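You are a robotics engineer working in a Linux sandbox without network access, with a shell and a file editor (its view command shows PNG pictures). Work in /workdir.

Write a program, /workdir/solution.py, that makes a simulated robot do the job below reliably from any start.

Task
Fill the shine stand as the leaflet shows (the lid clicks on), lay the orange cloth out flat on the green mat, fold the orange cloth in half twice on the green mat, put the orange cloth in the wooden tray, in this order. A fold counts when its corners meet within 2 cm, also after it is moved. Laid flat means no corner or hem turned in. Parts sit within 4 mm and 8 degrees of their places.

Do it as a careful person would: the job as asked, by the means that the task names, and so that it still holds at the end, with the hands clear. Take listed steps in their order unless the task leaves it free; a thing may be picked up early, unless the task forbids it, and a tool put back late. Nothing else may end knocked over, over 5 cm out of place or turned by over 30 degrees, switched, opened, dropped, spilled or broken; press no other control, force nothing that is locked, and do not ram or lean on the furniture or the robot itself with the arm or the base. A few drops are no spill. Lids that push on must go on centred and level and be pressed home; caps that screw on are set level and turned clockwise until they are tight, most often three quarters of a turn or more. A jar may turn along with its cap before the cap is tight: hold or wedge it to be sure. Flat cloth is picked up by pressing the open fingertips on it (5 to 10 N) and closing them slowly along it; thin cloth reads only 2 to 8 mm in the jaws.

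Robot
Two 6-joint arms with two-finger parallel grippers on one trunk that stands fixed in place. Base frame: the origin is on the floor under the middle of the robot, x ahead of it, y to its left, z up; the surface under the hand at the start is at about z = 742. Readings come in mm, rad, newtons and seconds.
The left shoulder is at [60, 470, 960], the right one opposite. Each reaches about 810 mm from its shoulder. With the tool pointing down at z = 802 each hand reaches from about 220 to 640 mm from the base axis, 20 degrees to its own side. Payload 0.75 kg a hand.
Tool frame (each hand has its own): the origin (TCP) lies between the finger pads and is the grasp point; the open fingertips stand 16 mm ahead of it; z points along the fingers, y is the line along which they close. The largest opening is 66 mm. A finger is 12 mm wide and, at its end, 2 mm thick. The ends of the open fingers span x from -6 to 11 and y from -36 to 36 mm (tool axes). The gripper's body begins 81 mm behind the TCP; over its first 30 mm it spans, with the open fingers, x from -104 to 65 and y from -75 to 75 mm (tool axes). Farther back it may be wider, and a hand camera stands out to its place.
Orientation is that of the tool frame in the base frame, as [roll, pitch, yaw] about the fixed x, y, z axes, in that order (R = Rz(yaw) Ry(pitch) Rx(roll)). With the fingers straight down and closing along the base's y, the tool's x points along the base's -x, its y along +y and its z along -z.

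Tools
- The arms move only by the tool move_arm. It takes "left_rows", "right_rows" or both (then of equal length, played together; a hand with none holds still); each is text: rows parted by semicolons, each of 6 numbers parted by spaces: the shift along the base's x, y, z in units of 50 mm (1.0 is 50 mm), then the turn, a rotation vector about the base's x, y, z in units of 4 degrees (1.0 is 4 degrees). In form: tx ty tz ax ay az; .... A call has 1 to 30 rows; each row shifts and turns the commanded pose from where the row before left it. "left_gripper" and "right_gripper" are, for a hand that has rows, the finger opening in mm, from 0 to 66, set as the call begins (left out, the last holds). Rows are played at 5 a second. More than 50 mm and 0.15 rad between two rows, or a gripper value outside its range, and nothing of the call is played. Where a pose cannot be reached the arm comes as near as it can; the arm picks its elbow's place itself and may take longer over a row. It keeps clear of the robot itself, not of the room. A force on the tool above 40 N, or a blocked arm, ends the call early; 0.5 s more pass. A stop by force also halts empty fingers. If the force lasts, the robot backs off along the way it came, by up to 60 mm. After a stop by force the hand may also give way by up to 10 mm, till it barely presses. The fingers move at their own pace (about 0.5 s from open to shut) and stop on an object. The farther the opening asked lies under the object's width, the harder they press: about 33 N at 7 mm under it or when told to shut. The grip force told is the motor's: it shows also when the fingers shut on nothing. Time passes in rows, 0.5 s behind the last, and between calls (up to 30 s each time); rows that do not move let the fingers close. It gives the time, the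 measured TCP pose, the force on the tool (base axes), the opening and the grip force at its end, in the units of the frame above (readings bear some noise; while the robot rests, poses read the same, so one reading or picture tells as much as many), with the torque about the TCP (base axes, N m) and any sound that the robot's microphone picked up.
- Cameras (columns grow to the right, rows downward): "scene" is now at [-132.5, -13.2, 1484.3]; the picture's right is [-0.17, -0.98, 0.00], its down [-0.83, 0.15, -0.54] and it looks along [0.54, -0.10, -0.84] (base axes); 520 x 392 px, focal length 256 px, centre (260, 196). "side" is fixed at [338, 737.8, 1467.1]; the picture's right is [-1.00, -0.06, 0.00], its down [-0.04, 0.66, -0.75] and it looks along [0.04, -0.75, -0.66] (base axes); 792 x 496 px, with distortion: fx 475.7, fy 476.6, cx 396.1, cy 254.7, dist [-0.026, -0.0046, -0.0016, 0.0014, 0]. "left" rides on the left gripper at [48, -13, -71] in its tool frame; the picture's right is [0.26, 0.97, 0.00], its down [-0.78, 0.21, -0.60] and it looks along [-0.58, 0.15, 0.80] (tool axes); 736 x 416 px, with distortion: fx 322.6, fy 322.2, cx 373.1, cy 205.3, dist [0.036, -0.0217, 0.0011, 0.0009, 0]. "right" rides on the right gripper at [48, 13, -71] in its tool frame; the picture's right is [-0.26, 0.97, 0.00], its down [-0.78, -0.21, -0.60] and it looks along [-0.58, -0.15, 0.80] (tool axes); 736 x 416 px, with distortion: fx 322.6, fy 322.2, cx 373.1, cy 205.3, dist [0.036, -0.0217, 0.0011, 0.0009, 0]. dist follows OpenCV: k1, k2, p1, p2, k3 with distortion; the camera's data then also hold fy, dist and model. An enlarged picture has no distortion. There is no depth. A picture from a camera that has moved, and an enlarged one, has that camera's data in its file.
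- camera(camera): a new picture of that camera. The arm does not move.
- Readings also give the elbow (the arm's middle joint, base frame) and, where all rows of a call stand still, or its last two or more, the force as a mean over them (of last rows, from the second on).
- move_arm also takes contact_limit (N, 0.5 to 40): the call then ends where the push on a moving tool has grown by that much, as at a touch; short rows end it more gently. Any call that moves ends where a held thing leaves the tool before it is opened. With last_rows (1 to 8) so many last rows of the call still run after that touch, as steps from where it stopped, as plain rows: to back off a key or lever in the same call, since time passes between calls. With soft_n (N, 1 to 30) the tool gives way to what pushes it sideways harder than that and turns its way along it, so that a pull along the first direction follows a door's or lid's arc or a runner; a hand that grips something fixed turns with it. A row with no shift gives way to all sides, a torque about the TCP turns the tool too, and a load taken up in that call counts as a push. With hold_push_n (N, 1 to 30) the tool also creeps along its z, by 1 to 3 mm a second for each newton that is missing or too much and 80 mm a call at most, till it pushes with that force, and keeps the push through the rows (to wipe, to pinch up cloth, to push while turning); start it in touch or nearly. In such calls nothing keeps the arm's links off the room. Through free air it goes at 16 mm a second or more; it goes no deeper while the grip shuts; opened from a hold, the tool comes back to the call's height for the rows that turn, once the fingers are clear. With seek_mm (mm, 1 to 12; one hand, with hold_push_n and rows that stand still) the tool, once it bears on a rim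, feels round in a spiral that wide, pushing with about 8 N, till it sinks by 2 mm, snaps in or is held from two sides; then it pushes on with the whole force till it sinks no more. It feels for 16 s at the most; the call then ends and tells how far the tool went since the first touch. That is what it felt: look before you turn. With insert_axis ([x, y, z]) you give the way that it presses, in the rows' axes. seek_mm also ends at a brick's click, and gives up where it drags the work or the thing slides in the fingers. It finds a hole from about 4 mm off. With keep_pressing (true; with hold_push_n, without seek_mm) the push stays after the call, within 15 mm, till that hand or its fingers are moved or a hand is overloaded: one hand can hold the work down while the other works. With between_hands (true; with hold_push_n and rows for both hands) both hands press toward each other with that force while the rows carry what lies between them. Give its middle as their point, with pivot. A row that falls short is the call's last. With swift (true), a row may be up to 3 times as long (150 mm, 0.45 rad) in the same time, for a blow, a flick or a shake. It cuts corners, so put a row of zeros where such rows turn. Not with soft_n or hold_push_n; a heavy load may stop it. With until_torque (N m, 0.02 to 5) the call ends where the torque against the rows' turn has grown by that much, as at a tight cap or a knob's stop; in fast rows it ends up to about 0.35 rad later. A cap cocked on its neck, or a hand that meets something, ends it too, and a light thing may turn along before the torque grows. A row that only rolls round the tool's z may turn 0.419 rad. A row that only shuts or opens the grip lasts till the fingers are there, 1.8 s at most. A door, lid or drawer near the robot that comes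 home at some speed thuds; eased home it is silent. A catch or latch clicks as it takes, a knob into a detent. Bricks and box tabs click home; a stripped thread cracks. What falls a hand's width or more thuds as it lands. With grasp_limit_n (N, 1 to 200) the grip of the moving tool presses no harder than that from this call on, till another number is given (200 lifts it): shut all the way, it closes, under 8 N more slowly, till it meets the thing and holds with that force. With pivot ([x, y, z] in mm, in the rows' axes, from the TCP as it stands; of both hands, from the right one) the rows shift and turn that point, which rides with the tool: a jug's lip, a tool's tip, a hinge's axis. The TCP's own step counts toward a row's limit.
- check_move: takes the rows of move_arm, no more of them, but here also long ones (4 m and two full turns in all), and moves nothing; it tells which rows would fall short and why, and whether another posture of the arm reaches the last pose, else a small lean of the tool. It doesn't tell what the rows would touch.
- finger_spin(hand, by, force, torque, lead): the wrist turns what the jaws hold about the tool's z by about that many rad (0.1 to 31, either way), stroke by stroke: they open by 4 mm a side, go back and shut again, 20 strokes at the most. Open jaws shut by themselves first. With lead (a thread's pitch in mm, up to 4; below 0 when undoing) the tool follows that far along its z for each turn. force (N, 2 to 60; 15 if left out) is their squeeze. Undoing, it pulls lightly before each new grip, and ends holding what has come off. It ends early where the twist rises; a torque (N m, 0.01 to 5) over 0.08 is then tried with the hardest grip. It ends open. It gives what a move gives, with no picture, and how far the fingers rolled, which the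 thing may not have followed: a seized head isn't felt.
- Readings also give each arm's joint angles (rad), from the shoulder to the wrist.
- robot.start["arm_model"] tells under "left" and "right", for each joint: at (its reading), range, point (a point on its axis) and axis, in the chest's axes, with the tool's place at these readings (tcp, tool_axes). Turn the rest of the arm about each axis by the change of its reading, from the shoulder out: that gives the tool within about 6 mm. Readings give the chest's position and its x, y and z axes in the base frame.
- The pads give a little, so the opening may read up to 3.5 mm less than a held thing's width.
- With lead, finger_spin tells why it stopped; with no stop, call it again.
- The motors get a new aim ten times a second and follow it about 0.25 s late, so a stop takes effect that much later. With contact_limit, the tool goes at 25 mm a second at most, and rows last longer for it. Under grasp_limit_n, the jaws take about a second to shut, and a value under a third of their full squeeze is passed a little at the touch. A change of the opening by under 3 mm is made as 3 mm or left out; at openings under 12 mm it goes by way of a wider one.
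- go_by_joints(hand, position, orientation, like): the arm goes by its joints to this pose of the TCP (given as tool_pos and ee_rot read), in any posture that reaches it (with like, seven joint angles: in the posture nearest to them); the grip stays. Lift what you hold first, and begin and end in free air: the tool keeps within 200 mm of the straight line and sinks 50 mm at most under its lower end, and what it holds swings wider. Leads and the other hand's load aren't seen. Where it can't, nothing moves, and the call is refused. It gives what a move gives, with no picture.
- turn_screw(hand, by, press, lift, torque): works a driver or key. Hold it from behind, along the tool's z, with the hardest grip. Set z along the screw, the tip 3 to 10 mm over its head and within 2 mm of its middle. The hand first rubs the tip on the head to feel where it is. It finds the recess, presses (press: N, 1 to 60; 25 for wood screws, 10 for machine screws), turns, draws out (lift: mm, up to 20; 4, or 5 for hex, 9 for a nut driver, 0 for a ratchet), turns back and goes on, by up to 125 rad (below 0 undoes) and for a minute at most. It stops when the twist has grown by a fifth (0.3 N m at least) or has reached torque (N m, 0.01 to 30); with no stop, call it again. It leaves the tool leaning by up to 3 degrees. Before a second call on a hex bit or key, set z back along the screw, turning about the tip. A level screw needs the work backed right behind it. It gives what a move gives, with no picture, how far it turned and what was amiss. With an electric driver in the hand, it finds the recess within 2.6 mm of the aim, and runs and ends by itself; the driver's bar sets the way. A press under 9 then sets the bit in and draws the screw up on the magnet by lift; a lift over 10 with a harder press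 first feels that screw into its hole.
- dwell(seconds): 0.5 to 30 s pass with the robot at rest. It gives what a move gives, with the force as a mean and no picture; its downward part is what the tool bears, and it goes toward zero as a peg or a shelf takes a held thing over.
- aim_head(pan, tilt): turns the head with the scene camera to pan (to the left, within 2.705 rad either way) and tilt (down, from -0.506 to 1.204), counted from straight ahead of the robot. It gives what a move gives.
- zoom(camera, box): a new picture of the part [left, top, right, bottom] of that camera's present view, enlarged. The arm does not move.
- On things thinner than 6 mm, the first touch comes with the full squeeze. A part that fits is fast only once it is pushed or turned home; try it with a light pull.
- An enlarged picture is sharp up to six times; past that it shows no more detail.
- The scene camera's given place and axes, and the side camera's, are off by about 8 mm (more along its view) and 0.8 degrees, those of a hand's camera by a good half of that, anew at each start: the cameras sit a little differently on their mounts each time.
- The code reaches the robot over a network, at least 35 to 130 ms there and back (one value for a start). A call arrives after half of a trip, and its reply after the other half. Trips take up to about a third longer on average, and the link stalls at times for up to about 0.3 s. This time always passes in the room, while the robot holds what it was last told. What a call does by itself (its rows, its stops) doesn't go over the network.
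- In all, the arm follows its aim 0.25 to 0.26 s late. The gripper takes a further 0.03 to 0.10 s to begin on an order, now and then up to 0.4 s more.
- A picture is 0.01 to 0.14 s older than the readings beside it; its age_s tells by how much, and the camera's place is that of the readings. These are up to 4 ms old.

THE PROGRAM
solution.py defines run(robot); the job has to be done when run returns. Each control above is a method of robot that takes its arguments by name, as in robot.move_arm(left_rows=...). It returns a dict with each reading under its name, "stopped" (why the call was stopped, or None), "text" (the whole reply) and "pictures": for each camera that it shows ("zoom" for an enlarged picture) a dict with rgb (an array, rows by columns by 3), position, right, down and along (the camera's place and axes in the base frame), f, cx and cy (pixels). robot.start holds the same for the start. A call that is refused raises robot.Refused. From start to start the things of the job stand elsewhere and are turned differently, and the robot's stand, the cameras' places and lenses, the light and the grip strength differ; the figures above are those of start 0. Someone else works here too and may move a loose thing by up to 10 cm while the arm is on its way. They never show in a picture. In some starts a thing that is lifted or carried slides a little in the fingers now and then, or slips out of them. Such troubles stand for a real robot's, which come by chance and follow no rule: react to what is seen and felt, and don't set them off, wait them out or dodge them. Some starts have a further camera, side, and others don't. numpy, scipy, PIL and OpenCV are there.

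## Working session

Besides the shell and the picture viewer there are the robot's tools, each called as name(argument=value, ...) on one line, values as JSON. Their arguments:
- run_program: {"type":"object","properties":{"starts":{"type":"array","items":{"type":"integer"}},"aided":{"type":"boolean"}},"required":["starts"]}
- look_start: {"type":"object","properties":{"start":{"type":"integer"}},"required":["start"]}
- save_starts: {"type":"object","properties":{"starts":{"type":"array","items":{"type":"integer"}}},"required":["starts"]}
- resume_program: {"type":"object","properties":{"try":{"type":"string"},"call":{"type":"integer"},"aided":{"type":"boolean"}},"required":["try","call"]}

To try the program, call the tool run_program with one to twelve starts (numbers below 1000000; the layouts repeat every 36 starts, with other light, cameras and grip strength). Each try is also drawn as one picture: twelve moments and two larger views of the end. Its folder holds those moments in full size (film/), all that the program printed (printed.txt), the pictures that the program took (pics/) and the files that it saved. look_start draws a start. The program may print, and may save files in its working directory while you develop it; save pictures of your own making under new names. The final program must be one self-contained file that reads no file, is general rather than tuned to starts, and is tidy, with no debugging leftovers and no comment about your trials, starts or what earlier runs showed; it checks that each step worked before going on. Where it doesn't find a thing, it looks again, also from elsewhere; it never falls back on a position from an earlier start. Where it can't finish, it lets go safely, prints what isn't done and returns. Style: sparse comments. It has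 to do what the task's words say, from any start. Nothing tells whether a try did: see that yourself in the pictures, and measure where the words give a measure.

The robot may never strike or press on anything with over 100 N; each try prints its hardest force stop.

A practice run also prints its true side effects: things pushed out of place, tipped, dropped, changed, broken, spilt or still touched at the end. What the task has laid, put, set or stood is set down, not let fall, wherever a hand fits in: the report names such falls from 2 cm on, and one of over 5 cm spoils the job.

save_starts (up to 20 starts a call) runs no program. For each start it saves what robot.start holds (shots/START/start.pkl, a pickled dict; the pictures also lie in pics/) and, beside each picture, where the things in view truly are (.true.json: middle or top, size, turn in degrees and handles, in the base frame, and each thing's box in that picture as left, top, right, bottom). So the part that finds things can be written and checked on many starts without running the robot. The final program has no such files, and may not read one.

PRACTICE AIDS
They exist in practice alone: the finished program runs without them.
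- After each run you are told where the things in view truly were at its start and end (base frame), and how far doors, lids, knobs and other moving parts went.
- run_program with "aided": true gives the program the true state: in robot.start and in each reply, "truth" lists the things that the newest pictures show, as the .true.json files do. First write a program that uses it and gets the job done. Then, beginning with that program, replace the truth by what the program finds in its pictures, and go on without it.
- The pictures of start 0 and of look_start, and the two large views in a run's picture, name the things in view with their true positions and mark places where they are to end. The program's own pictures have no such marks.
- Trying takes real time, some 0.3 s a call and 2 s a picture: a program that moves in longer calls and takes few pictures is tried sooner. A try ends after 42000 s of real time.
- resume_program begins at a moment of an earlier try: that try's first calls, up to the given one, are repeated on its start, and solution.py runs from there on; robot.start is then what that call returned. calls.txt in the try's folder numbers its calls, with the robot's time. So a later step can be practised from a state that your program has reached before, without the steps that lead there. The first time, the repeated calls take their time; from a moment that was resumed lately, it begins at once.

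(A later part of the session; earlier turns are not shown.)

```bash
cd /workdir; wc -l src/*.py; cat src/cloth.py
```

```text
   216 src/calib.py
    53 src/clear.py
   513 src/cloth.py
   171 src/clothvis.py
   515 src/core.py
   143 src/devlib.py
   318 src/fill.py
    35 src/main.py
    44 src/pair.py
   186 src/things.py
  2194 total
from devlib import *
from calib import *
from clothvis import *
from things import *
from pair import *

# ---------------------------------------------------------------- handling the cloth

BITE, INSET = 36.0, 16.0  # how much cloth a pinch takes up, and how far from a corner it is made
HALF_FOLDED = np.array([148, 88, 0])  # half the sides of the cloth when it is folded once
HOLDING = 0.8  # least jaw reading with cloth between the fingers
SCOOP = 42.0  # the least slope at which the hand clears the mat
P = dict(dy=-7.5, turn=1.3, over=7, ls=56, lunder=21, back=9, ease=5, deep=29, x=28, yaw=-66, roll=50, lx=32, bite=19, pull=12, hold=8, entry=20, slack=10, px=13.5, py=20.5, lyaw=20, arc=0.88, pin=64, pinyaw=1.2, jaw=26, slope=38, under=19, z0=1.5, zig=12)


class Mishap(Trouble):
    """Something that a new attempt may put right."""


class Miss(Mishap):
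    """A mishap that leaves the cloth's folds as they were."""


def hem_frame(a, b):
    """The frame between two points, with a on its +y side."""
    return Pose(at_height((a + b) / 2, MAT_Z), rot_z(heading(a - b) - np.pi / 2))


def touching(arm, tip, yaw):
    axes = arm.easy_tool(tip + FINGERTIP[2] * UP, yaw).R
    return Pose(tip - axes @ FINGERTIP + 6 * abs(axes[2, 0]) * UP, axes)


def scooping(frame, spot, roll=0.0, opening=0.0, slope=SCOOP, yaw=0.0):
    """The hand pointing along the frame's y and down, with its lower fingertip at spot."""
    roll, slope, yaw = np.radians([roll, slope, yaw])
    axes = frame.R @ rot_z(yaw) @ rot([-np.pi / 2 - slope, 0, 0]) @ rot_z(np.pi + roll)
    return Pose(frame.apply(spot) - axes @ (FINGERTIP - [0, np.sign(axes[2, 1]) * opening / 2, 0]), axes)


class Hem:
    """An edge of the cloth between the two hands; the x of its frames points into the cloth."""

    def __init__(self, rig, span):
        self.rig, self.span = rig, span

    def at(self, frame, x, z, roll=0.0, wider=0.0):
        half = (self.span + wider) / 2
        return hands_at(self.rig.arms, frame, [[x, half, z], [x, -half, z]], np.radians(roll))

    def go(self, *stations, **options):
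        go(self.rig, *stations, **options)

    def carry(self, frame, *places, **options):
        carry(self.rig, *(self.at(frame, *place) for place in places), **options)

    def release(self, frame):
        self.carry(frame, (28, 16.5, 35), step=8)
        self.go(self.at(frame, 28, 16.5, 35), grip=44)
        self.go({arm: arm.aim.shifted(-35 * arm.aim.R[:, 2]) for arm in self.rig.arms}, step=12)
        self.leave(frame, 40)

    def leave(self, frame, x):
        self.go(self.at(frame, x, 70), self.at(frame, x, 150, wider=40), step=25)
        self.rig.park()


def go(rig, *stations, **options):
    if not rig.move({arm: [station[arm] for station in stations] for arm in stations[0]}, **options):
        raise Mishap("a move was cut short")


def carry(rig, *stations, **options):
    go(rig, *stations, **options)
    if min(arm.opening for arm in stations[0]) < HOLDING:
        raise Mishap("the cloth slipped out of the fingers")


def raised(station, height):
    return {arm: arm.eased(pose.shifted(height * UP), 9) for arm, pose in station.items()}


def let_go(rig):
    """Lowers any cloth that is held, opens the hands and takes them clear."""
    holding = [arm for arm in rig.arms if HOLDING < arm.opening < 13]
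    if holding:
        room = min(arm.aim.apply(hand_points(40))[:, 2].min() for arm in holding) - MAT_Z
        rig.move({arm: [arm.eased(arm.aim.shifted(min(26 - room, 0) * UP))] for arm in holding}, step=15)
        rig.move({arm: [arm.aim] for arm in holding}, grip=40)
    for arm in rig.arms:
        if arm.aim.p[2] < MAT_Z + 160:
            back = arm.aim.shifted(-40 * arm.aim.R[:, 2])
            rig.move({arm: [arm.eased(back), arm.eased(back.shifted(100 * UP))]}, step=15)
    rig.park()


class Folding:
    def __init__(self, rig, mat, obstacles):
        self.rig, self.mat, self.obstacles = rig, mat, obstacles
        self.left, self.right = rig.arms
        self.crosswise = Pose([524, mat.p[1] + 10 + 0.15 * (mat.p[0] - 495), MAT_Z])  # where the cloth lies for its second fold
        self.tray, self.faces_tray = None, False

    def see(self, point=None, radius=330, height=2):
        return see_cloth(self.rig, self.mat, point, radius, height)

    def press(self, shape, station, force):
        """Sets the fingertips on the cloth, unless it has been moved."""
        rig = self.rig
        go(rig, raised(station, 16))
        rig.settle(raised(station, 14), 1.5, 3)
        if shape and not shape.still_in(rig.head_view(shape.centre, 260), self.mat):
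            raise Miss("the cloth was moved")
        go(rig, station, step=5, free=False)
        go(rig, station, rows=2, push=-force * UP)

    def pinch(self, shape, station, force=7.0, lift=33):
        self.press(shape, station, force)
        go(self.rig, station, rows=2, push=-force * UP, grip=0, grasp_limit_n=200)
        st(self.rig, 'shut', *station)  # DEV
        try:
            carry(self.rig, raised(station, lift), step=15)
        except Mishap:
            raise Miss("the pinch missed")
        finally: st(self.rig, 'lift', *station)  # DEV

    def scoop(self, arm, fold, slope, depth, back=0):
        """Slips a finger under the pinned cloth's fold and grips its faces; the fold's y points into the cloth."""
        rig = self.rig

        def at(x, y, z):
            return {arm: scooping(fold, [x, y, z], 180 * (arm is self.left), 26, slope, P['lyaw'] * (arm is self.left))}

        go(rig, at(0, -10, 12), grip=26)
        rig.settle(at(0, -10, 9), 1.5, 2)
        go(rig, at(0, -7, 1.5), rows=2, free=False)
        self.dev(arm.side[0] + '0', fold, arm)  # DEV
        # Moving to and fro, the finger slides under the fold instead of pushing it along.
        strokes = [*zip((12, -12) * 4 + (0,), np.linspace(-4, depth, 9)), (0, depth), (0, depth - back)]
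        go(rig, *(at(x, y, 1.5 + max(y, 0) / 20) for x, y in strokes), step=12, rest=1, free=False)
        self.dev(arm.side[0] + '1', fold, arm); snap(rig, 'h' + arm.side[0], fold.p, 90)  # DEV
        go(rig, {arm: arm.aim}, rows=2, grip=0, grasp_limit_n=200, free=False)
        self.dev(arm.side[0] + '2', fold, arm); snap(rig, 'g' + arm.side[0], fold.p, 90); st(rig, 'shut', arm)  # DEV
        if arm.opening < HOLDING:
            raise Miss("the fold was not caught")

    def attempt(self, step, shape):
        for _ in range(3):
            try:
                return step(shape)
            except Miss as miss:
                print("Trying again:", miss)
                log('SAY', step.__name__, miss)  # DEV
                let_go(self.rig)
                shape = self.see()
        return step(shape)

    def take_corners(self, shape):
        """Pinches the two corners of the nearest short hem."""
        corners = [corner for corner in shape.corners if corner.angle < 2.2 and corner.bluntness < 8]
        pairs = [(a, b) for a in corners for b in corners if 230 < (b.index - a.index) % len(shape.edge) < 335]
        if not pairs:
            raise Miss("no two corners of the cloth are in sight")
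        pair = min(pairs, key=lambda pair: pair[0].p[0] + pair[1].p[0] - pair[0].p[1] + pair[1].p[1])
        grips = {}
        for arm, corner, side in zip(self.rig.arms, pair, (1, -1)):
            frame = Pose(corner.p, rot_z(corner.inward + side * np.pi / 4))
            twist = wrap(frame.yaw) + side * np.pi / 2 - arm.outward(corner.p)
            grips[arm] = max((hand_at(arm, frame @ Pose([BITE / 2 - 2, -side * INSET, 0], rot_z(turn)), 1.5 * UP, side)
                              for turn in np.clip(twist + np.arange(5) * 0.15, -2.9, 2.9) - twist),
                             key=lambda grip: min(clearance(grip, self.obstacles, hand_points(40)), 12))
        go(self.rig, raised(grips, 110), grip=BITE + 4)
        self.pinch(shape, grips)
        return hem_frame(pair[0].p, pair[1].p), Hem(self.rig, CLOTH_WIDTH - 2 * INSET - 4)

    def over_hem(self, shape, x, opening):
        """Brings the hands over the near corners, x from the hem; returns the hem's frame and the hem."""
        left, right = (corner.p for corner in shape.extremes()[:2])
        frame, hem = hem_frame(left, right), Hem(self.rig, norm(left - right) - 2 * INSET)
        hem.go(hem.at(frame, x, 150, wider=60), hem.at(frame, x, 70, wider=10), grip=opening)
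        return frame, hem

    def take_top_layer(self, shape):
        """Pinches the upper corners of the folded cloth, with all four fingers on that layer."""
        frame, hem = self.over_hem(shape, 29, BITE + 4)
        frame, hem.span = frame @ Pose([0, -4, 0]), hem.span - 8
        self.pinch(shape, hem.at(frame, 29, 3))
        return frame, hem

    def spread(self, shape):
        """Lifts the cloth by two corners and lays it down from the far end."""
        rig, mat = self.rig, self.mat
        _, hem = self.take_corners(shape)
        remote = np.interp(norm((mat.p - self.left.shoulder)[:2]), [720, 790], [0, 1])
        frame = mat @ Pose([max(-217 + 17 * remote, 250 - mat.p[0]), -8, 0], rot_z(0.13 * remote))
        start = frame @ Pose([0, 12 - 8 * remote, 0])
        aside = start.local(self.left.shoulder) - [0, hem.span / 2, 0]
        far = min(425 - 10 * remote, mat.p[0] + 205 - frame.p[0], aside[0] + np.sqrt(790 ** 2 - aside[1] ** 2))
        hem.carry(start, (170, 200), (230, 350), (far, 346), step=30, rest=7)
        hem.go(hem.at(start, far, 329), hem.at(start, min(far - 60, 340), 282), hem.at(frame, 100, 70), step=25)
        hem.carry(frame, (62, 40, 35), step=18)
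        hem.release(frame @ Pose([10, 0, 0]))
        return self.see()

    def smooth(self, shape):
        """Stretches the creases out of the near corners by opening the fingers on them."""
        frame, hem = self.over_hem(shape, 21, 31)
        self.press(shape, hem.at(frame, 21, 1.5), 6)
        hem.go(hem.at(frame, 18, 1.5), rows=2, push=-6 * UP, grip=42)
        hem.leave(frame, 18)
        return self.see()

    def flatten(self, shape):
        for _ in range(2):
            if shape.area > 0.92 * CLOTH_WIDTH * CLOTH_LENGTH:
                shape = self.smooth(shape)
                if shape.is_flat():
                    return shape
        raise Mishap("the cloth does not lie flat")

    def lay_free_hem(self, frame, hem):
        """Lifts the cloth and lays its hanging half down in front; returns where that hem lies."""
        hem.span -= 5
        hem.carry(frame, (110, 170), (130, 300), (120, 352), step=30)
        place = Pose([max(360, self.mat.p[0] - 150), min(-60, self.mat.p[1] + 50), MAT_Z], self.mat.R)
        hang, half = CLOTH_LENGTH - BITE, CLOTH_LENGTH / 2
        hem.carry(place, (-85, hang + 40), step=30, rest=5)
        # The hanging hem is brushed along the mat, so that it cannot tuck under.
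        hem.carry(place, (-85, hang + 24), (33, hang - 25), (half + 8, hang - half + 12), step=25, rest=2)
        return place

    def turn_over(self, shape):
        """Opens the cloth out so that its other hem comes to lie in front."""
        if shape.is_doubled() and np.diff(shape.box()[1]) < 0:
            shape = self.turn_back(shape)
        frame, hem = self.take_top_layer(shape) if shape.is_doubled() else self.take_corners(shape)
        place = self.lay_free_hem(frame, hem)
        hem.carry(place, (130, 90), (92, 22), step=18)
        hem.go(hem.at(place, 92, 22), grip=44)
        hem.leave(place, 92)
        return self.see()

    def fold_once(self, shape):
        """Lifts the near hem, lays the far one down in front, and brings the near one back onto it."""
        if not shape.is_flat():
            shape = self.flatten(shape)
        frame, hem = self.over_hem(shape, BITE / 2 - 2, BITE + 4)
        self.pinch(shape, hem.at(frame, BITE / 2 - 2, 1.5))
        place = self.lay_free_hem(frame, hem)
        laid = self.see(place.p, 200)
        ends = [laid.corner_toward(place, (-1, side)).p for side in (1, -1)]
        note(self, 'lay1', laid, place, ends)  # DEV
        frame = hem_frame(*ends) @ Pose([-P['over'], P['dy'], 0], rot_z(np.radians(P['turn'])))
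        hem.carry(frame, (120, 108), (79, 76, 17), (50, 44, 35), step=18)
        hem.release(frame)
        shape = self.see(place.apply([60, 0, 0]), 210, 4)
        gaps = norm(shape.edge[[corner.index for corner in shape.extremes()[:2]]] - ends)
        if gaps.max() > 21 or not shape.is_folded_once():
            note(self, 'bad1', shape, self.mat)  # DEV
            raise Mishap("the corners of the first fold do not meet")
        return shape

    def swing(self, shape, start, goal):
        """Slides the folded cloth from pose to pose under two fingertips; its hems are on their -y side."""
        rig = self.rig

        def on(part):
            frame = start.moved(part * start.twist_to(goal))
            reach, (x, y, _) = np.abs(frame.R) @ HALF_FOLDED, frame.p
            if part:
                frame = Pose([max(x, 295 + reach[0]), min(y, self.mat.p[1] + 222 - reach[1]), MAT_Z], frame.R)
            return {arm: touching(arm, frame.apply(spot), frame.yaw + np.pi / 4)
                    for arm, spot in zip(rig.arms, ((-122, 7, 3), (97, 2, 3)))}

        go(rig, raised(on(0), 120), grip=0)
        self.press(shape, on(0), 6)
        go(rig, *map(on, np.linspace(0, 1, 25)[1:]), push=-6 * UP, rest=1)
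        go(rig, raised(on(1), 20), raised(on(1), 120), step=20)
        rig.park()
        turned = self.see(goal.p, 230, 3)
        box, sides = turned.box()
        if sides.argmax() != np.abs(goal.R[:, 0]).argmax() or abs(box.yaw) > 0.25:
            raise Mishap("the cloth did not turn")
        return turned

    def turn(self, shape):
        """Turns the folded cloth till its hems lie to the right."""
        left, right = (corner.p for corner in shape.extremes()[:2])
        return self.swing(shape, Pose(left, rot_z(heading(right - left))) @ Pose(HALF_FOLDED), self.crosswise)

    def turn_back(self, shape):
        goal = Pose([self.mat.p[0] - 70, min(-60, self.mat.p[1] + 50), MAT_Z], rot_z(-np.pi / 2))
        return self.swing(shape, shape.box()[0], goal)

    def dev(self, name, frame, arm=None):  # DEV
        arm = arm or self.right; view = hand_view(self.rig, arm); cv2.imwrite('v_%s.png' % name, view.rgb[..., ::-1]); keep(name, view, frame, true_corners(self), arm.pose)  # DEV
        log('TR', name, I(frame.local(true_corners(self))), 'tip', I(frame.local(arm.pose.apply(FINGERTIP))), 'lag', I(arm.aim.twist_to(arm.pose)[:3]), 'F', I(arm.force), [round(a.opening, 1) for a in self.rig.arms])  # DEV

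    def pinching(self, frame, spot, tilt, roll=0.0):
        return hand_at(self.left, frame @ Pose(spot, rot_z(np.radians(P['lyaw']))), np.zeros(3), 0, *np.radians([roll, tilt]))

    def take_end(self, shape):
        """Lifts the near end by its fold, slips a finger under it and follows the edge to the corners."""
        rig, left, right = self.rig, self.left, self.right
        spine, near, far, _ = (corner.p for corner in shape.extremes())
        laid = Pose(near, rot_z(heading(far - near)))
        x = laid.local(spine)[0] + P['lx']
        fold = Pose(shape.edge_at(laid, x), laid.R @ rot_z(np.pi))
        corner, span = laid, laid.local(fold.p)[1] - 19
        pin = {right: scooping(laid, [x, span - 40, 3], slope=44)}
        if not rig.jump_near(right, scooping(laid, [x, 60, 90], slope=38), True):
            raise Miss("the wrist did not turn")
        go(rig, {left: self.pinching(laid, [x, span, 120], 25), **raised(pin, 50)}, grip={left: 26, right: 0})
        self.press(shape, pin, P['hold'])
        self.scoop(left, fold, P['ls'], P['lunder'], P['back'])
        span += 19 - P['lunder'] + P['back']
        carry(rig, {left: self.pinching(laid, [x, span - 16, 24], 40)}, step=8)
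        self.dev('t0', corner)  # DEV
        go(rig, raised(pin, 15), {right: scooping(laid, [x, 55, 33], slope=44)}, step=12)
        top = laid.apply([x, span - P['pull'], 52])
        carry(rig, {left: self.pinching(laid, laid.local(top), 42, 6)}, step=5)
        corner = Pose(self.see(near + [0, 50, 0], 130).corner_toward(laid, (-1, -1)).p, laid.R)
        x, y, _ = corner.local(top)
        snap(rig, 'up', near + [0, 50, 0], 130); log('TR up', I(corner.local(true_corners(self))), 'span', round(y), I(laid.local(corner.p)))  # DEV
        for entry, depth in ((20, P['deep']), (10, 35), (26, 41)):
            held = self.trace(corner, x, y + 24, y - entry, depth)
            if held:
                return (corner, y + 24, *held)
            go(rig, {right: scooping(corner, [P['x'], 18, 6], 0, 40, 40)}, {right: scooping(corner, [P['x'], -35, 12], 0, 40, 40)}, grip=40, step=10)
            carry(rig, {left: self.pinching(corner, [x, y, 52], 42, 6)}, step=10)
        raise Mishap("the corners could not be taken together")

    def trace(self, corner, lx, span, y, depth):
        """Follows the lifted edge to its corners and grips them; returns how far they stand out of the grip."""
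        rig, left, right = self.rig, self.left, self.right
        x = 0.7 * (lx - P['lx'])

        def tracing(x, y, z=8, yaw=P['yaw'], slope=38, roll=P['roll']):
            return scooping(corner, [x, y, z], roll, 66, slope, yaw)

        go(rig, {right: tracing(-14, 10, 40, -45, 34, 5)}, {right: tracing(x - 20, y - 16, 22)}, grip=66, step=15)
        rig.settle({right: tracing(x - 16, y, 8)}, 2, 2)
        go(rig, {right: tracing(x + 32, y - 6, 8)}, step=8)
        self.dev('t1', corner); snap(rig, 'in', corner.p + [0, 70, 0], 130)  # DEV
        last = (P['x'], depth, 6)
        go(rig, {left: self.pinching(corner, [lx, span - 9 - P['ease'], 44], 30, -5), right: tracing(38, depth + 5, 7, -55, 36, 0)}, step=5)
        self.dev('t2', corner)  # DEV
        go(rig, {left: self.pinching(corner, [lx, span - 5 - P['ease'], 34], 24, -12), right: tracing(*last, 0, 40, 0)}, rows=12)
        self.dev('t3', corner)  # DEV
        go(rig, {right: scooping(corner, last, 0, 34, 40)}, rows=2, grip=0, grasp_limit_n=200)
        held = self.see(corner.p, 110, 21)
        ray = held.view.pose.p - at_height(held.corner_toward(corner, (-1, -1)).p, MAT_Z + 21)
        eye, ray = right.pose.local(held.view.pose.p), ray @ right.pose.R
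        aside, _, deep = (eye - ray * eye[1] / ray[1] - FINGERTIP) * [1, 1, -1]
        true = (right.pose.local(true_corners(self))[[0, 3]] - FINGERTIP) * [1, 1, -1]  # DEV
        log('TR held', I([aside, deep]), I(true), round(right.opening, 1)); note(self, 'held', held, corner)  # DEV
        if right.opening > 2.05 and aside + deep < 75 and deep > 8:
            return min(aside, 5 + 0.72 * aside), min(deep, 38)
        return None

    def fold_again(self, shape):
        """Turns the near half over onto the far one, like a page."""
        rig, left, right = self.rig, self.left, self.right
        if norm(shape.centre - self.crosswise.p) > 30:
            shape = self.swing(shape, shape.box()[0], self.crosswise)
        corner, span, aside, deep = self.take_end(shape)

        def both(frame, x, z, roll, spine=None):
            edge = rot_y(np.radians(roll))[:, 0]
            ahead = np.clip(frame.local(spine.p)[0] - 26, -30, 35) if spine else 0
            spot = 9 * edge + [x + ahead, span - deep - P['slack'] * edge[0] ** 2, z]
            # The left wrist cannot roll as far as the right one.
            slope = np.interp(roll, [0, 30, 55, 90, 126, 144, 162, 172], [62, 41, 28, 20, 37, 53, 65, 70])
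            angles = 180 - min(roll, 45 + roll / 2), 0, slope, 180 + P['lyaw'] * (roll == 0)
            return {left: left.eased(scooping(frame, spot, *angles), 13),
                    right: scooping(frame, [x, 0, z], roll, 0, SCOOP - 31 * edge[2] ** 2)}

        # The right wrist can roll right over only once it is bent forward again.
        lifted = both(corner @ Pose([0, 24, 0]), 20, 50, 0)
        lifted[right] = lifted[right].shifted(10 * corner.R[:, 1])
        carry(rig, {**lifted, right: right.straightened(lifted[right], -0.2)}, rows=12, free=False)
        if not rig.jump(right, right.straightened(lifted[right], 0.2)):
            raise Mishap("the wrist did not turn")
        snap(rig, 'sw1', corner.p + [0, 70, 0], 130); st(rig, 'sw1'); log('TR sw1', I(corner.local(true_corners(self))))  # DEV
        carry(rig, lifted, rows=12, free=False)
        start = Pose([max(self.mat.p[0] - 260, 264), corner.p[1] + 20, MAT_Z], corner.R)
        carry(rig, both(start, 55, 80, 30), both(start, 0, 105, 55), step=12, rest=1)
        laid = self.see(start.apply([170, 60, 0]), 170, 3)
        goal, spine = (Pose(far_corner(laid.edge, corner, side), corner.R) for side in (-1, 1))
        note(self, 'apex', laid, goal); g0, s0 = goal, spine  # DEV
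        offset, radius = Pose([-P['px'] - 0.4 * aside, 0.3 * deep + P['py'], 0]), 150 - aside
        arc = [(-radius * (1 + 0.96 * np.cos(angle)), P['arc'] * radius * np.sin(angle) + 8, np.degrees(angle))
               for angle in np.linspace(0.4, 0.9, 6) * np.pi]
        carry(rig, *(both(goal @ offset, *point, spine) for point in arc), step=15, rest=2)
        goal, spine = corner_under_hand(rig, right, self.mat, goal), corner_under_hand(rig, left, self.mat, spine)
        log('TR drift', I(g0.local(goal.p)[:2]), I(g0.local([s0.p, spine.p])[:, :2])); snap(rig, 'lowh', goal.apply([-60, 70, 0]), 150); log('TR low', I(goal.local(true_corners(self)))); self.place = goal  # DEV
        place = goal @ offset
        carry(rig, both(place, -3, 20, 172, spine), step=8)
        go(rig, {left: left.aim}, grip=22)
        go(rig, {left: left.aim.shifted(-24 * left.aim.R[:, 2])}, {left: left.aim.shifted([-20, 14, 110])}, step=12)
        rig.park(left)
        rig.settle({right: scooping(place, [0, 0, 14], 175)}, 1.0, 3)
        self.dev('set', goal)  # DEV
        go(rig, {right: scooping(place, [0, 0, 14], 175, 14)}, grip=14)
        go(rig, {right: scooping(place, [0, -deep - 16, 16], 175, 14)}, step=6)
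        self.dev('out', goal)  # DEV
        go(rig, {right: right.aim.shifted(110 * UP)})
        rig.park()
        shape = self.see(goal.apply([-75, 85, 0]), 170, 6)
        log('is_folded2', I(shape.box()[1]), round(shape.area / shape.box()[1].prod(), 2), int(shape.creases(25)), int(shape.creases(35)), I(goal.local(shape.extremes()[2].p)))  # DEV
        if not shape.measures(CLOTH_LENGTH / 2 + 10, CLOTH_WIDTH / 2 + 18, 24):
            note(self, 'bad2', shape, self.mat)  # DEV
            raise Trouble("the corners of the second fold do not meet")
        return shape

    def fold(self):
        """Lays the cloth flat and folds it twice, starting afresh where a step goes wrong."""
        steps = [self.turn_over, self.spread, self.flatten, self.fold_once, self.turn, self.fold_again]
        for round_ in range(5):
            try:
                shape = self.see()
                afresh = round_ in (2, 4) or round_ > 0 and shape.is_doubled()
                for step in steps[0 if afresh else 1:]:
                    if P.get('fail') == step.__name__: P['fail'] = None; raise Mishap('forced')  # DEV
                    shape = self.attempt(step, shape)
                    report(self, step.__name__, shape)  # DEV
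                return
            except Mishap as mishap:
                print("Laying the cloth out again:", mishap)
                log('SAY', step.__name__, mishap)  # DEV
                let_go(self.rig)
        raise Trouble("the cloth could not be folded neatly")

    def find_tray(self):
        """Where the tray stands now; its frame is turned least from the base's axes."""
        middle = self.mat.apply([0, -350, 0])
        for radius in (260, 420):
            view = self.rig.head_view(middle, radius)
            hide_arm(view, self.right)
            fits = [TRAY.refine([view], self.tray)] if self.tray else []
            pose, support = max(fits + [TRAY.search(view, middle, (radius, radius))], key=lambda fit: fit[1])
            log('tray', round(support, 2), pose and self.mat.local(pose.p))  # DEV
            if support > TRAY.enough:
                self.tray = pose
                return Pose(at_height(pose.p, MAT_Z), rot_z(wrap(pose.yaw, np.pi / 2)))
        raise Trouble("the wooden tray was not found")

    def slide(self, shape, start, goal):
        """Slides the folded cloth from pose to pose under the open fingers."""
        rig, right = self.rig, self.right

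        def on(part):
            return {right: hand_at(right, start.moved(part * start.twist_to(goal)), [-10, 0, 5], -1)}

        go(rig, raised(on(0), 120), grip=60)
        self.press(shape, on(0), 7)
        go(rig, *map(on, np.linspace(0, 1, 21)[1:]), push=-7 * UP, rest=1)
        go(rig, raised(on(1), 20), raised(on(1), 120), step=20)
        rig.park()

    def face_tray(self, shape):
        """Turns the folded cloth till its last fold faces the tray."""
        tray = self.find_tray()
        goal = Pose([np.clip(tray.p[0], 410, 460), min(-45, self.mat.p[1] + 120), MAT_Z], self.mat.R @ rot_z(np.pi / 2))
        self.slide(shape, shape.box()[0] @ Pose(np.zeros(3), rot_z(np.pi / 2 * self.faces_tray)), goal)
        self.faces_tray = True
        return self.see(goal.p, 170, 6)

    def stow(self, shape):
        """Pins the folded cloth, slips a finger under its last fold, and draws it into the tray by that."""
        rig, left, right = self.rig, self.left, self.right
        tray, box = self.find_tray(), shape.box()[0]
        spine = Pose(shape.edge_at(box @ Pose(np.zeros(3), rot_z(np.pi)), 0), box.R)

        def at(frame, y, z, slope, opening=0.0):
            return {right: scooping(frame, [0, y, z], 0, opening, slope)}

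        pin = {left: touching(left, spine.apply([0, P['pin'], 6]), left.outward(spine.p) + P['pinyaw'])}
        go(rig, {**raised(pin, 110), **at(spine, -30, 110, 50, P['jaw'])}, grip={left: 0, right: P['jaw']})
        self.press(shape, pin, 8)
        self.scoop(right, spine, P['slope'], P['under'])
        go(rig, raised(pin, 20), raised(pin, 120), step=20)
        rig.park(left)
        carry(rig, at(spine, 10, 30, 45), at(tray, 160, 50, 55), step=12)
        tray = self.find_tray()
        carry(rig, at(tray, 80, 50, 60), at(tray, 0, 36, 68), step=12)
        snap(rig, 'h2', tray.apply([0, 80, 0]), 150); log('TR tow', spread(true_corners(self), 2), I(tray.local(true_corners(self))))  # DEV
        carry(rig, at(tray, -42, 20, 74), at(tray, -50, 9, 75), step=8)
        go(rig, at(tray, -62, 9, 75, 22), grip=22)
        go(rig, at(tray, -74, 32, 82, 22), at(tray, -60, 130, 90), step=15)
        rig.park()
        return tray

    def put_away(self):
        for _ in range(3):
            try:
                shape = self.attempt(self.face_tray, self.see(None, 280, 6))
                report(self, 'face', shape)  # DEV
                tray = self.attempt(self.stow, shape)
            except Mishap as mishap:
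                print("Trying again:", mishap)
                log('SAY stow', mishap)  # DEV
                let_go(self.rig)
                continue
            for _ in range(3):
                stowed = see_cloth_in_tray(self.rig, tray, shape)
                if stowed is None or box_distance(tray.local(stowed.centre), TRAY.half, 0) > -45:
                    break
                report(self, 'stow', stowed); log('in tray', round(box_distance(tray.local(stowed.edge), TRAY.half, 0).max()), I(stowed.box()[1]))  # DEV
                if box_distance(tray.local(stowed.edge), TRAY.half, 0).max() < -2:
                    return
                self.slide(None, *(Pose(p + 6 * UP, tray.R @ rot_z(np.pi / 2)) for p in (stowed.centre, tray.p)))
        raise Trouble("the cloth does not lie in the tray")
```

```bash
cd /workdir; cat dev/build.py; cat dev/dry.py; cat dev/full.py; cat dev/full_cloth.py; cat dev/rep.py
```

```text
"build.py [out]: the single-file program"
import re,sys
out=[]
for m in 'core calib clear things fill pair clothvis cloth main'.split():
    t=''.join(l for l in open('/workdir/src/%s.py'%m) if not re.match(r'from \w+ import \*',l) and not l.rstrip().endswith('# DEV'))
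    out.append(t.strip('\n')+'\n')
s='"""Fills the shine stand, lays the cloth flat, folds it twice and puts it in the tray."""\n'+'\n\n'.join(out)
open((sys.argv[1:] or ['/workdir/solution.py'])[0],'w').write(s)
"kinematic dry run of Folding steps"
import sys,pickle; sys.path.insert(0,'/workdir/src')
import cloth,devlib
from cloth import *
from scipy.spatial import cKDTree
np.set_printoptions(precision=2)
B=Solid(Pose([-120,0,0]),(300,700),0,870)
class Poly(ClothShape):
    def __init__(s,pts):
        p=np.array([at_height(q,MAT_Z) for q in pts]+[at_height(pts[0],MAT_Z)]); run=np.r_[0,np.cumsum(norm(np.diff(p,axis=0)))]
        s.edge=np.stack([np.interp(np.arange(0,run[-1]),run,c) for c in p.T],-1); s.centre=s.edge.mean(0); s.area=1e9; s.corners=s.extremes(); s.view=type('V',(),dict(pose=Pose([-132,-13,1484])))
    def still_in(s,*a): return True
    def creases(s,*a): return 0
def setup(path='047_start2/turn',verbose=False):
    rig,ex=pickle.load(open('/workdir/runs/%s.pkl'%path,'rb')); mat=ex['mat']; virtual_stand(mat); n=[0]
    def play(self,paths,grip=None,**k):
        n[0]+=1; out=[]; line=[f for f in __import__('inspect').stack() if f.frame.f_locals.get('self').__class__.__name__=='Folding'][0].lineno
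        for a,ps in paths.items():
            if grip is not None: a.opening=max(3,grip[a] if isinstance(grip,dict) else grip)
            q=np.array([a.joints_for(p) for p in [a.aim]+ps]); m=np.minimum(q-a.limits[:,0],a.limits[:,1]-q).min(0)
            span=max(norm(p.p-p.R[:,2]*HAND-a.shoulder-a.calibration[12:]) for p in ps)
            if m.min()<.03 or verbose: out.append('%s j%d margin %.2f'%(a.side,m.argmin()+1,m.min()))
            if np.abs(q[:,4]).min()<.25: out.append('%s singular %.2f'%(a.side,np.abs(q[:,4]).min()))
            if np.abs(np.diff(q,axis=0)).max()>.4: out.append('%s step %.2f'%(a.side,np.abs(np.diff(q,axis=0)).max()))
            if span>597: out.append('%s span %.0f'%(a.side,span))
        c=[]
        for i in range(len(ps)):
            l,r=[(paths[a][i] if a in paths else a.aim).apply(hand_points(a.opening)) for a in self.arms]; b=np.r_[l,r]
            c.append([cKDTree(l).query(r,distance_upper_bound=99)[0].min(),B.distance(b).min(),min(S.distance(b).min() for S in VS),b[:,2].min()-MAT_Z])
        for name,v,lim in zip(('gap','body','stand','low'),np.min(c,0),(8,0,25,-3)):
            if v<lim or verbose: out.append('%s %.0f'%(name,v))
        if np.min(c,0)[2]<25:
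            k=np.argmin([S.distance(b).min() for S in VS]); q=b[VS[k].distance(b).argmin()]; out.append('solid %d at %s tool %s tip %s'%(k,I(q),I((paths[self.left][-1] if self.left in paths else self.left.aim).local(q)),I((paths[self.left][-1] if self.left in paths else self.left.aim).apply(FINGERTIP))))
        if out: print('line',line,*out,sep='  ')
        for a,ps in paths.items(): a.aim=ps[-1]; a.joints=a.joints_for(ps[-1])
        return True
    def jump(self,a,pose,cocked=False): a.cocked=cocked; a.aim=pose; a.joints=a.joints_for(pose); return play(self,{a:[pose]})
    Rig.play=play; Rig.jump=jump; Rig.head_view=lambda *a:None
    for k in ('note','snap','st','log','sidesnap','keep','hide_arm'): setattr(cloth,k,lambda *a,**k:None)
    cloth.true_corners=lambda f:f.right.pose.apply(np.tile([3,0,-18.],(4,1)))
    Folding.dev=lambda *a,**k:None
    return Folding(rig,mat,VS)
def rect(x,y,w,h): return Poly([(x,y),(x+w,y),(x+w,y+h),(x,y+h)])
if __name__=='__main__':
    P.update(eval('dict(%s)'%(sys.argv[1:] or [''])[0]))
    for mx in P.get('mx',(445,545)):
      for my in P.get('my',(-100,-150,-200)):
        print('MAT',mx,my); f=setup(verbose=P.get('v')); f.mat=Pose([mx,my,MAT_Z]); virtual_stand(f.mat); y=my-78+.15*(mx-495); f.crosswise=Pose([524,y+88,MAT_Z])
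        yc=y+31; xf=max(mx-45,479)+14
        f.see=lambda p=None,r=0,h=0:{110:rect(384,y+16,300,160),130:rect(367,y+8,300,160),230:rect(376,y,305,170),170:rect(xf-155,yc,155,178)}.get(r)
        cloth.corner_under_hand=lambda rig,a,mat,ex:ex
        tr=f.trace; f.trace=lambda *a:tr(*a) or (20,25)
        f.fold_again(rect(376,y,305,170))
        f.find_tray=lambda:f.mat@Pose([-30,-350,0]); f.face_tray(rect(xf-163,yc,155,178)); f.stow(rect(min(mx-30,460)-89,min(-45,my+120)-77,178,155))
import sys; sys.path.insert(0,'/workdir/src')
from main import run
import sys; sys.path.insert(0,'/workdir/src')
from cloth import *
V={k:dict(arc=0.7) for k in (0,3,7,11,12,14)}
def run(robot):
    P.update(V.get(start_no(),{}))
    try:
        rig,mat=begin(robot); virtual_stand(mat); f=Folding(rig,mat,VS); f.fold(); f.put_away(); log('DONE')
    except Trouble as e: log('TROUBLE',e); let_go(rig)
    away(rig)
"compact report of a run: NL-FL (and NR-FR) by stage"
import glob,re,sys,numpy as np
J=lambda v:','.join(map(str,v))
for d in sorted(glob.glob('/workdir/runs/%s_*'%sys.argv[1]),key=lambda d:int(d.split('start')[-1])):
    out=[]
    for l in open(d+'/log.txt'):
        w=l.split(); m=re.search(r'\[\[.*?\]\]',l); c=m and np.array(eval(m.group(0)))
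        if l.startswith('RESULT flat'): out.append('%s'%w[2])
        elif l.startswith('NOTE flat'): out.append('z%d e%d'%(c[:,2].max(),np.abs(c[:,:2]).max()))
        elif l.startswith('RESULT f1'): out.append('F1 %s (%s|%s)'%(w[5],J(c[0]),J(c[1])))
        elif l.startswith(('NOTE turn','TR up')): out.append('%s %s'%(w[1],J((c[3]-c[0])[:2]))+(' S%s%s'%(w[-2],w[-1]) if w[1]=='up' else ''))
        elif l.startswith('TR drift'): out.append('drift %s %s'%(w[2],w[3]))
        elif l.startswith('TR held'): out.append('held %s %s %s'%(w[2],J((c[0]-c[1])[::2]),w[-1]))
        elif l.startswith('RESULT f2'): out.append('F2 %s (%s)'%(w[5],'|'.join(J(p[:2]) for p in c)))
        elif l.startswith(('TR r2','TR s2')): s2=c; out.append('jaw %s'%w[-1][:-1])
        elif l.startswith('RESULT stow'): out.append('END %s dy %s'%(w[5],J(((c-c[0])-(s2-s2[0]))[1:,1])))
        elif l.startswith(('TROUBLE','STOP','REFUSED','SAY','DONE')) or l.startswith('TEXT') and 'close' not in l and 'heard' not in l: out.append('!'+l.strip()[:70])
    st=[int(l.split()[-1]) for l in open(d+'/log.txt') if l.startswith('TEXT close')]; out.append('stand %d'%min(st+[99]))
    print(d.split('start')[-1]+':',*out,sep='  ')
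```

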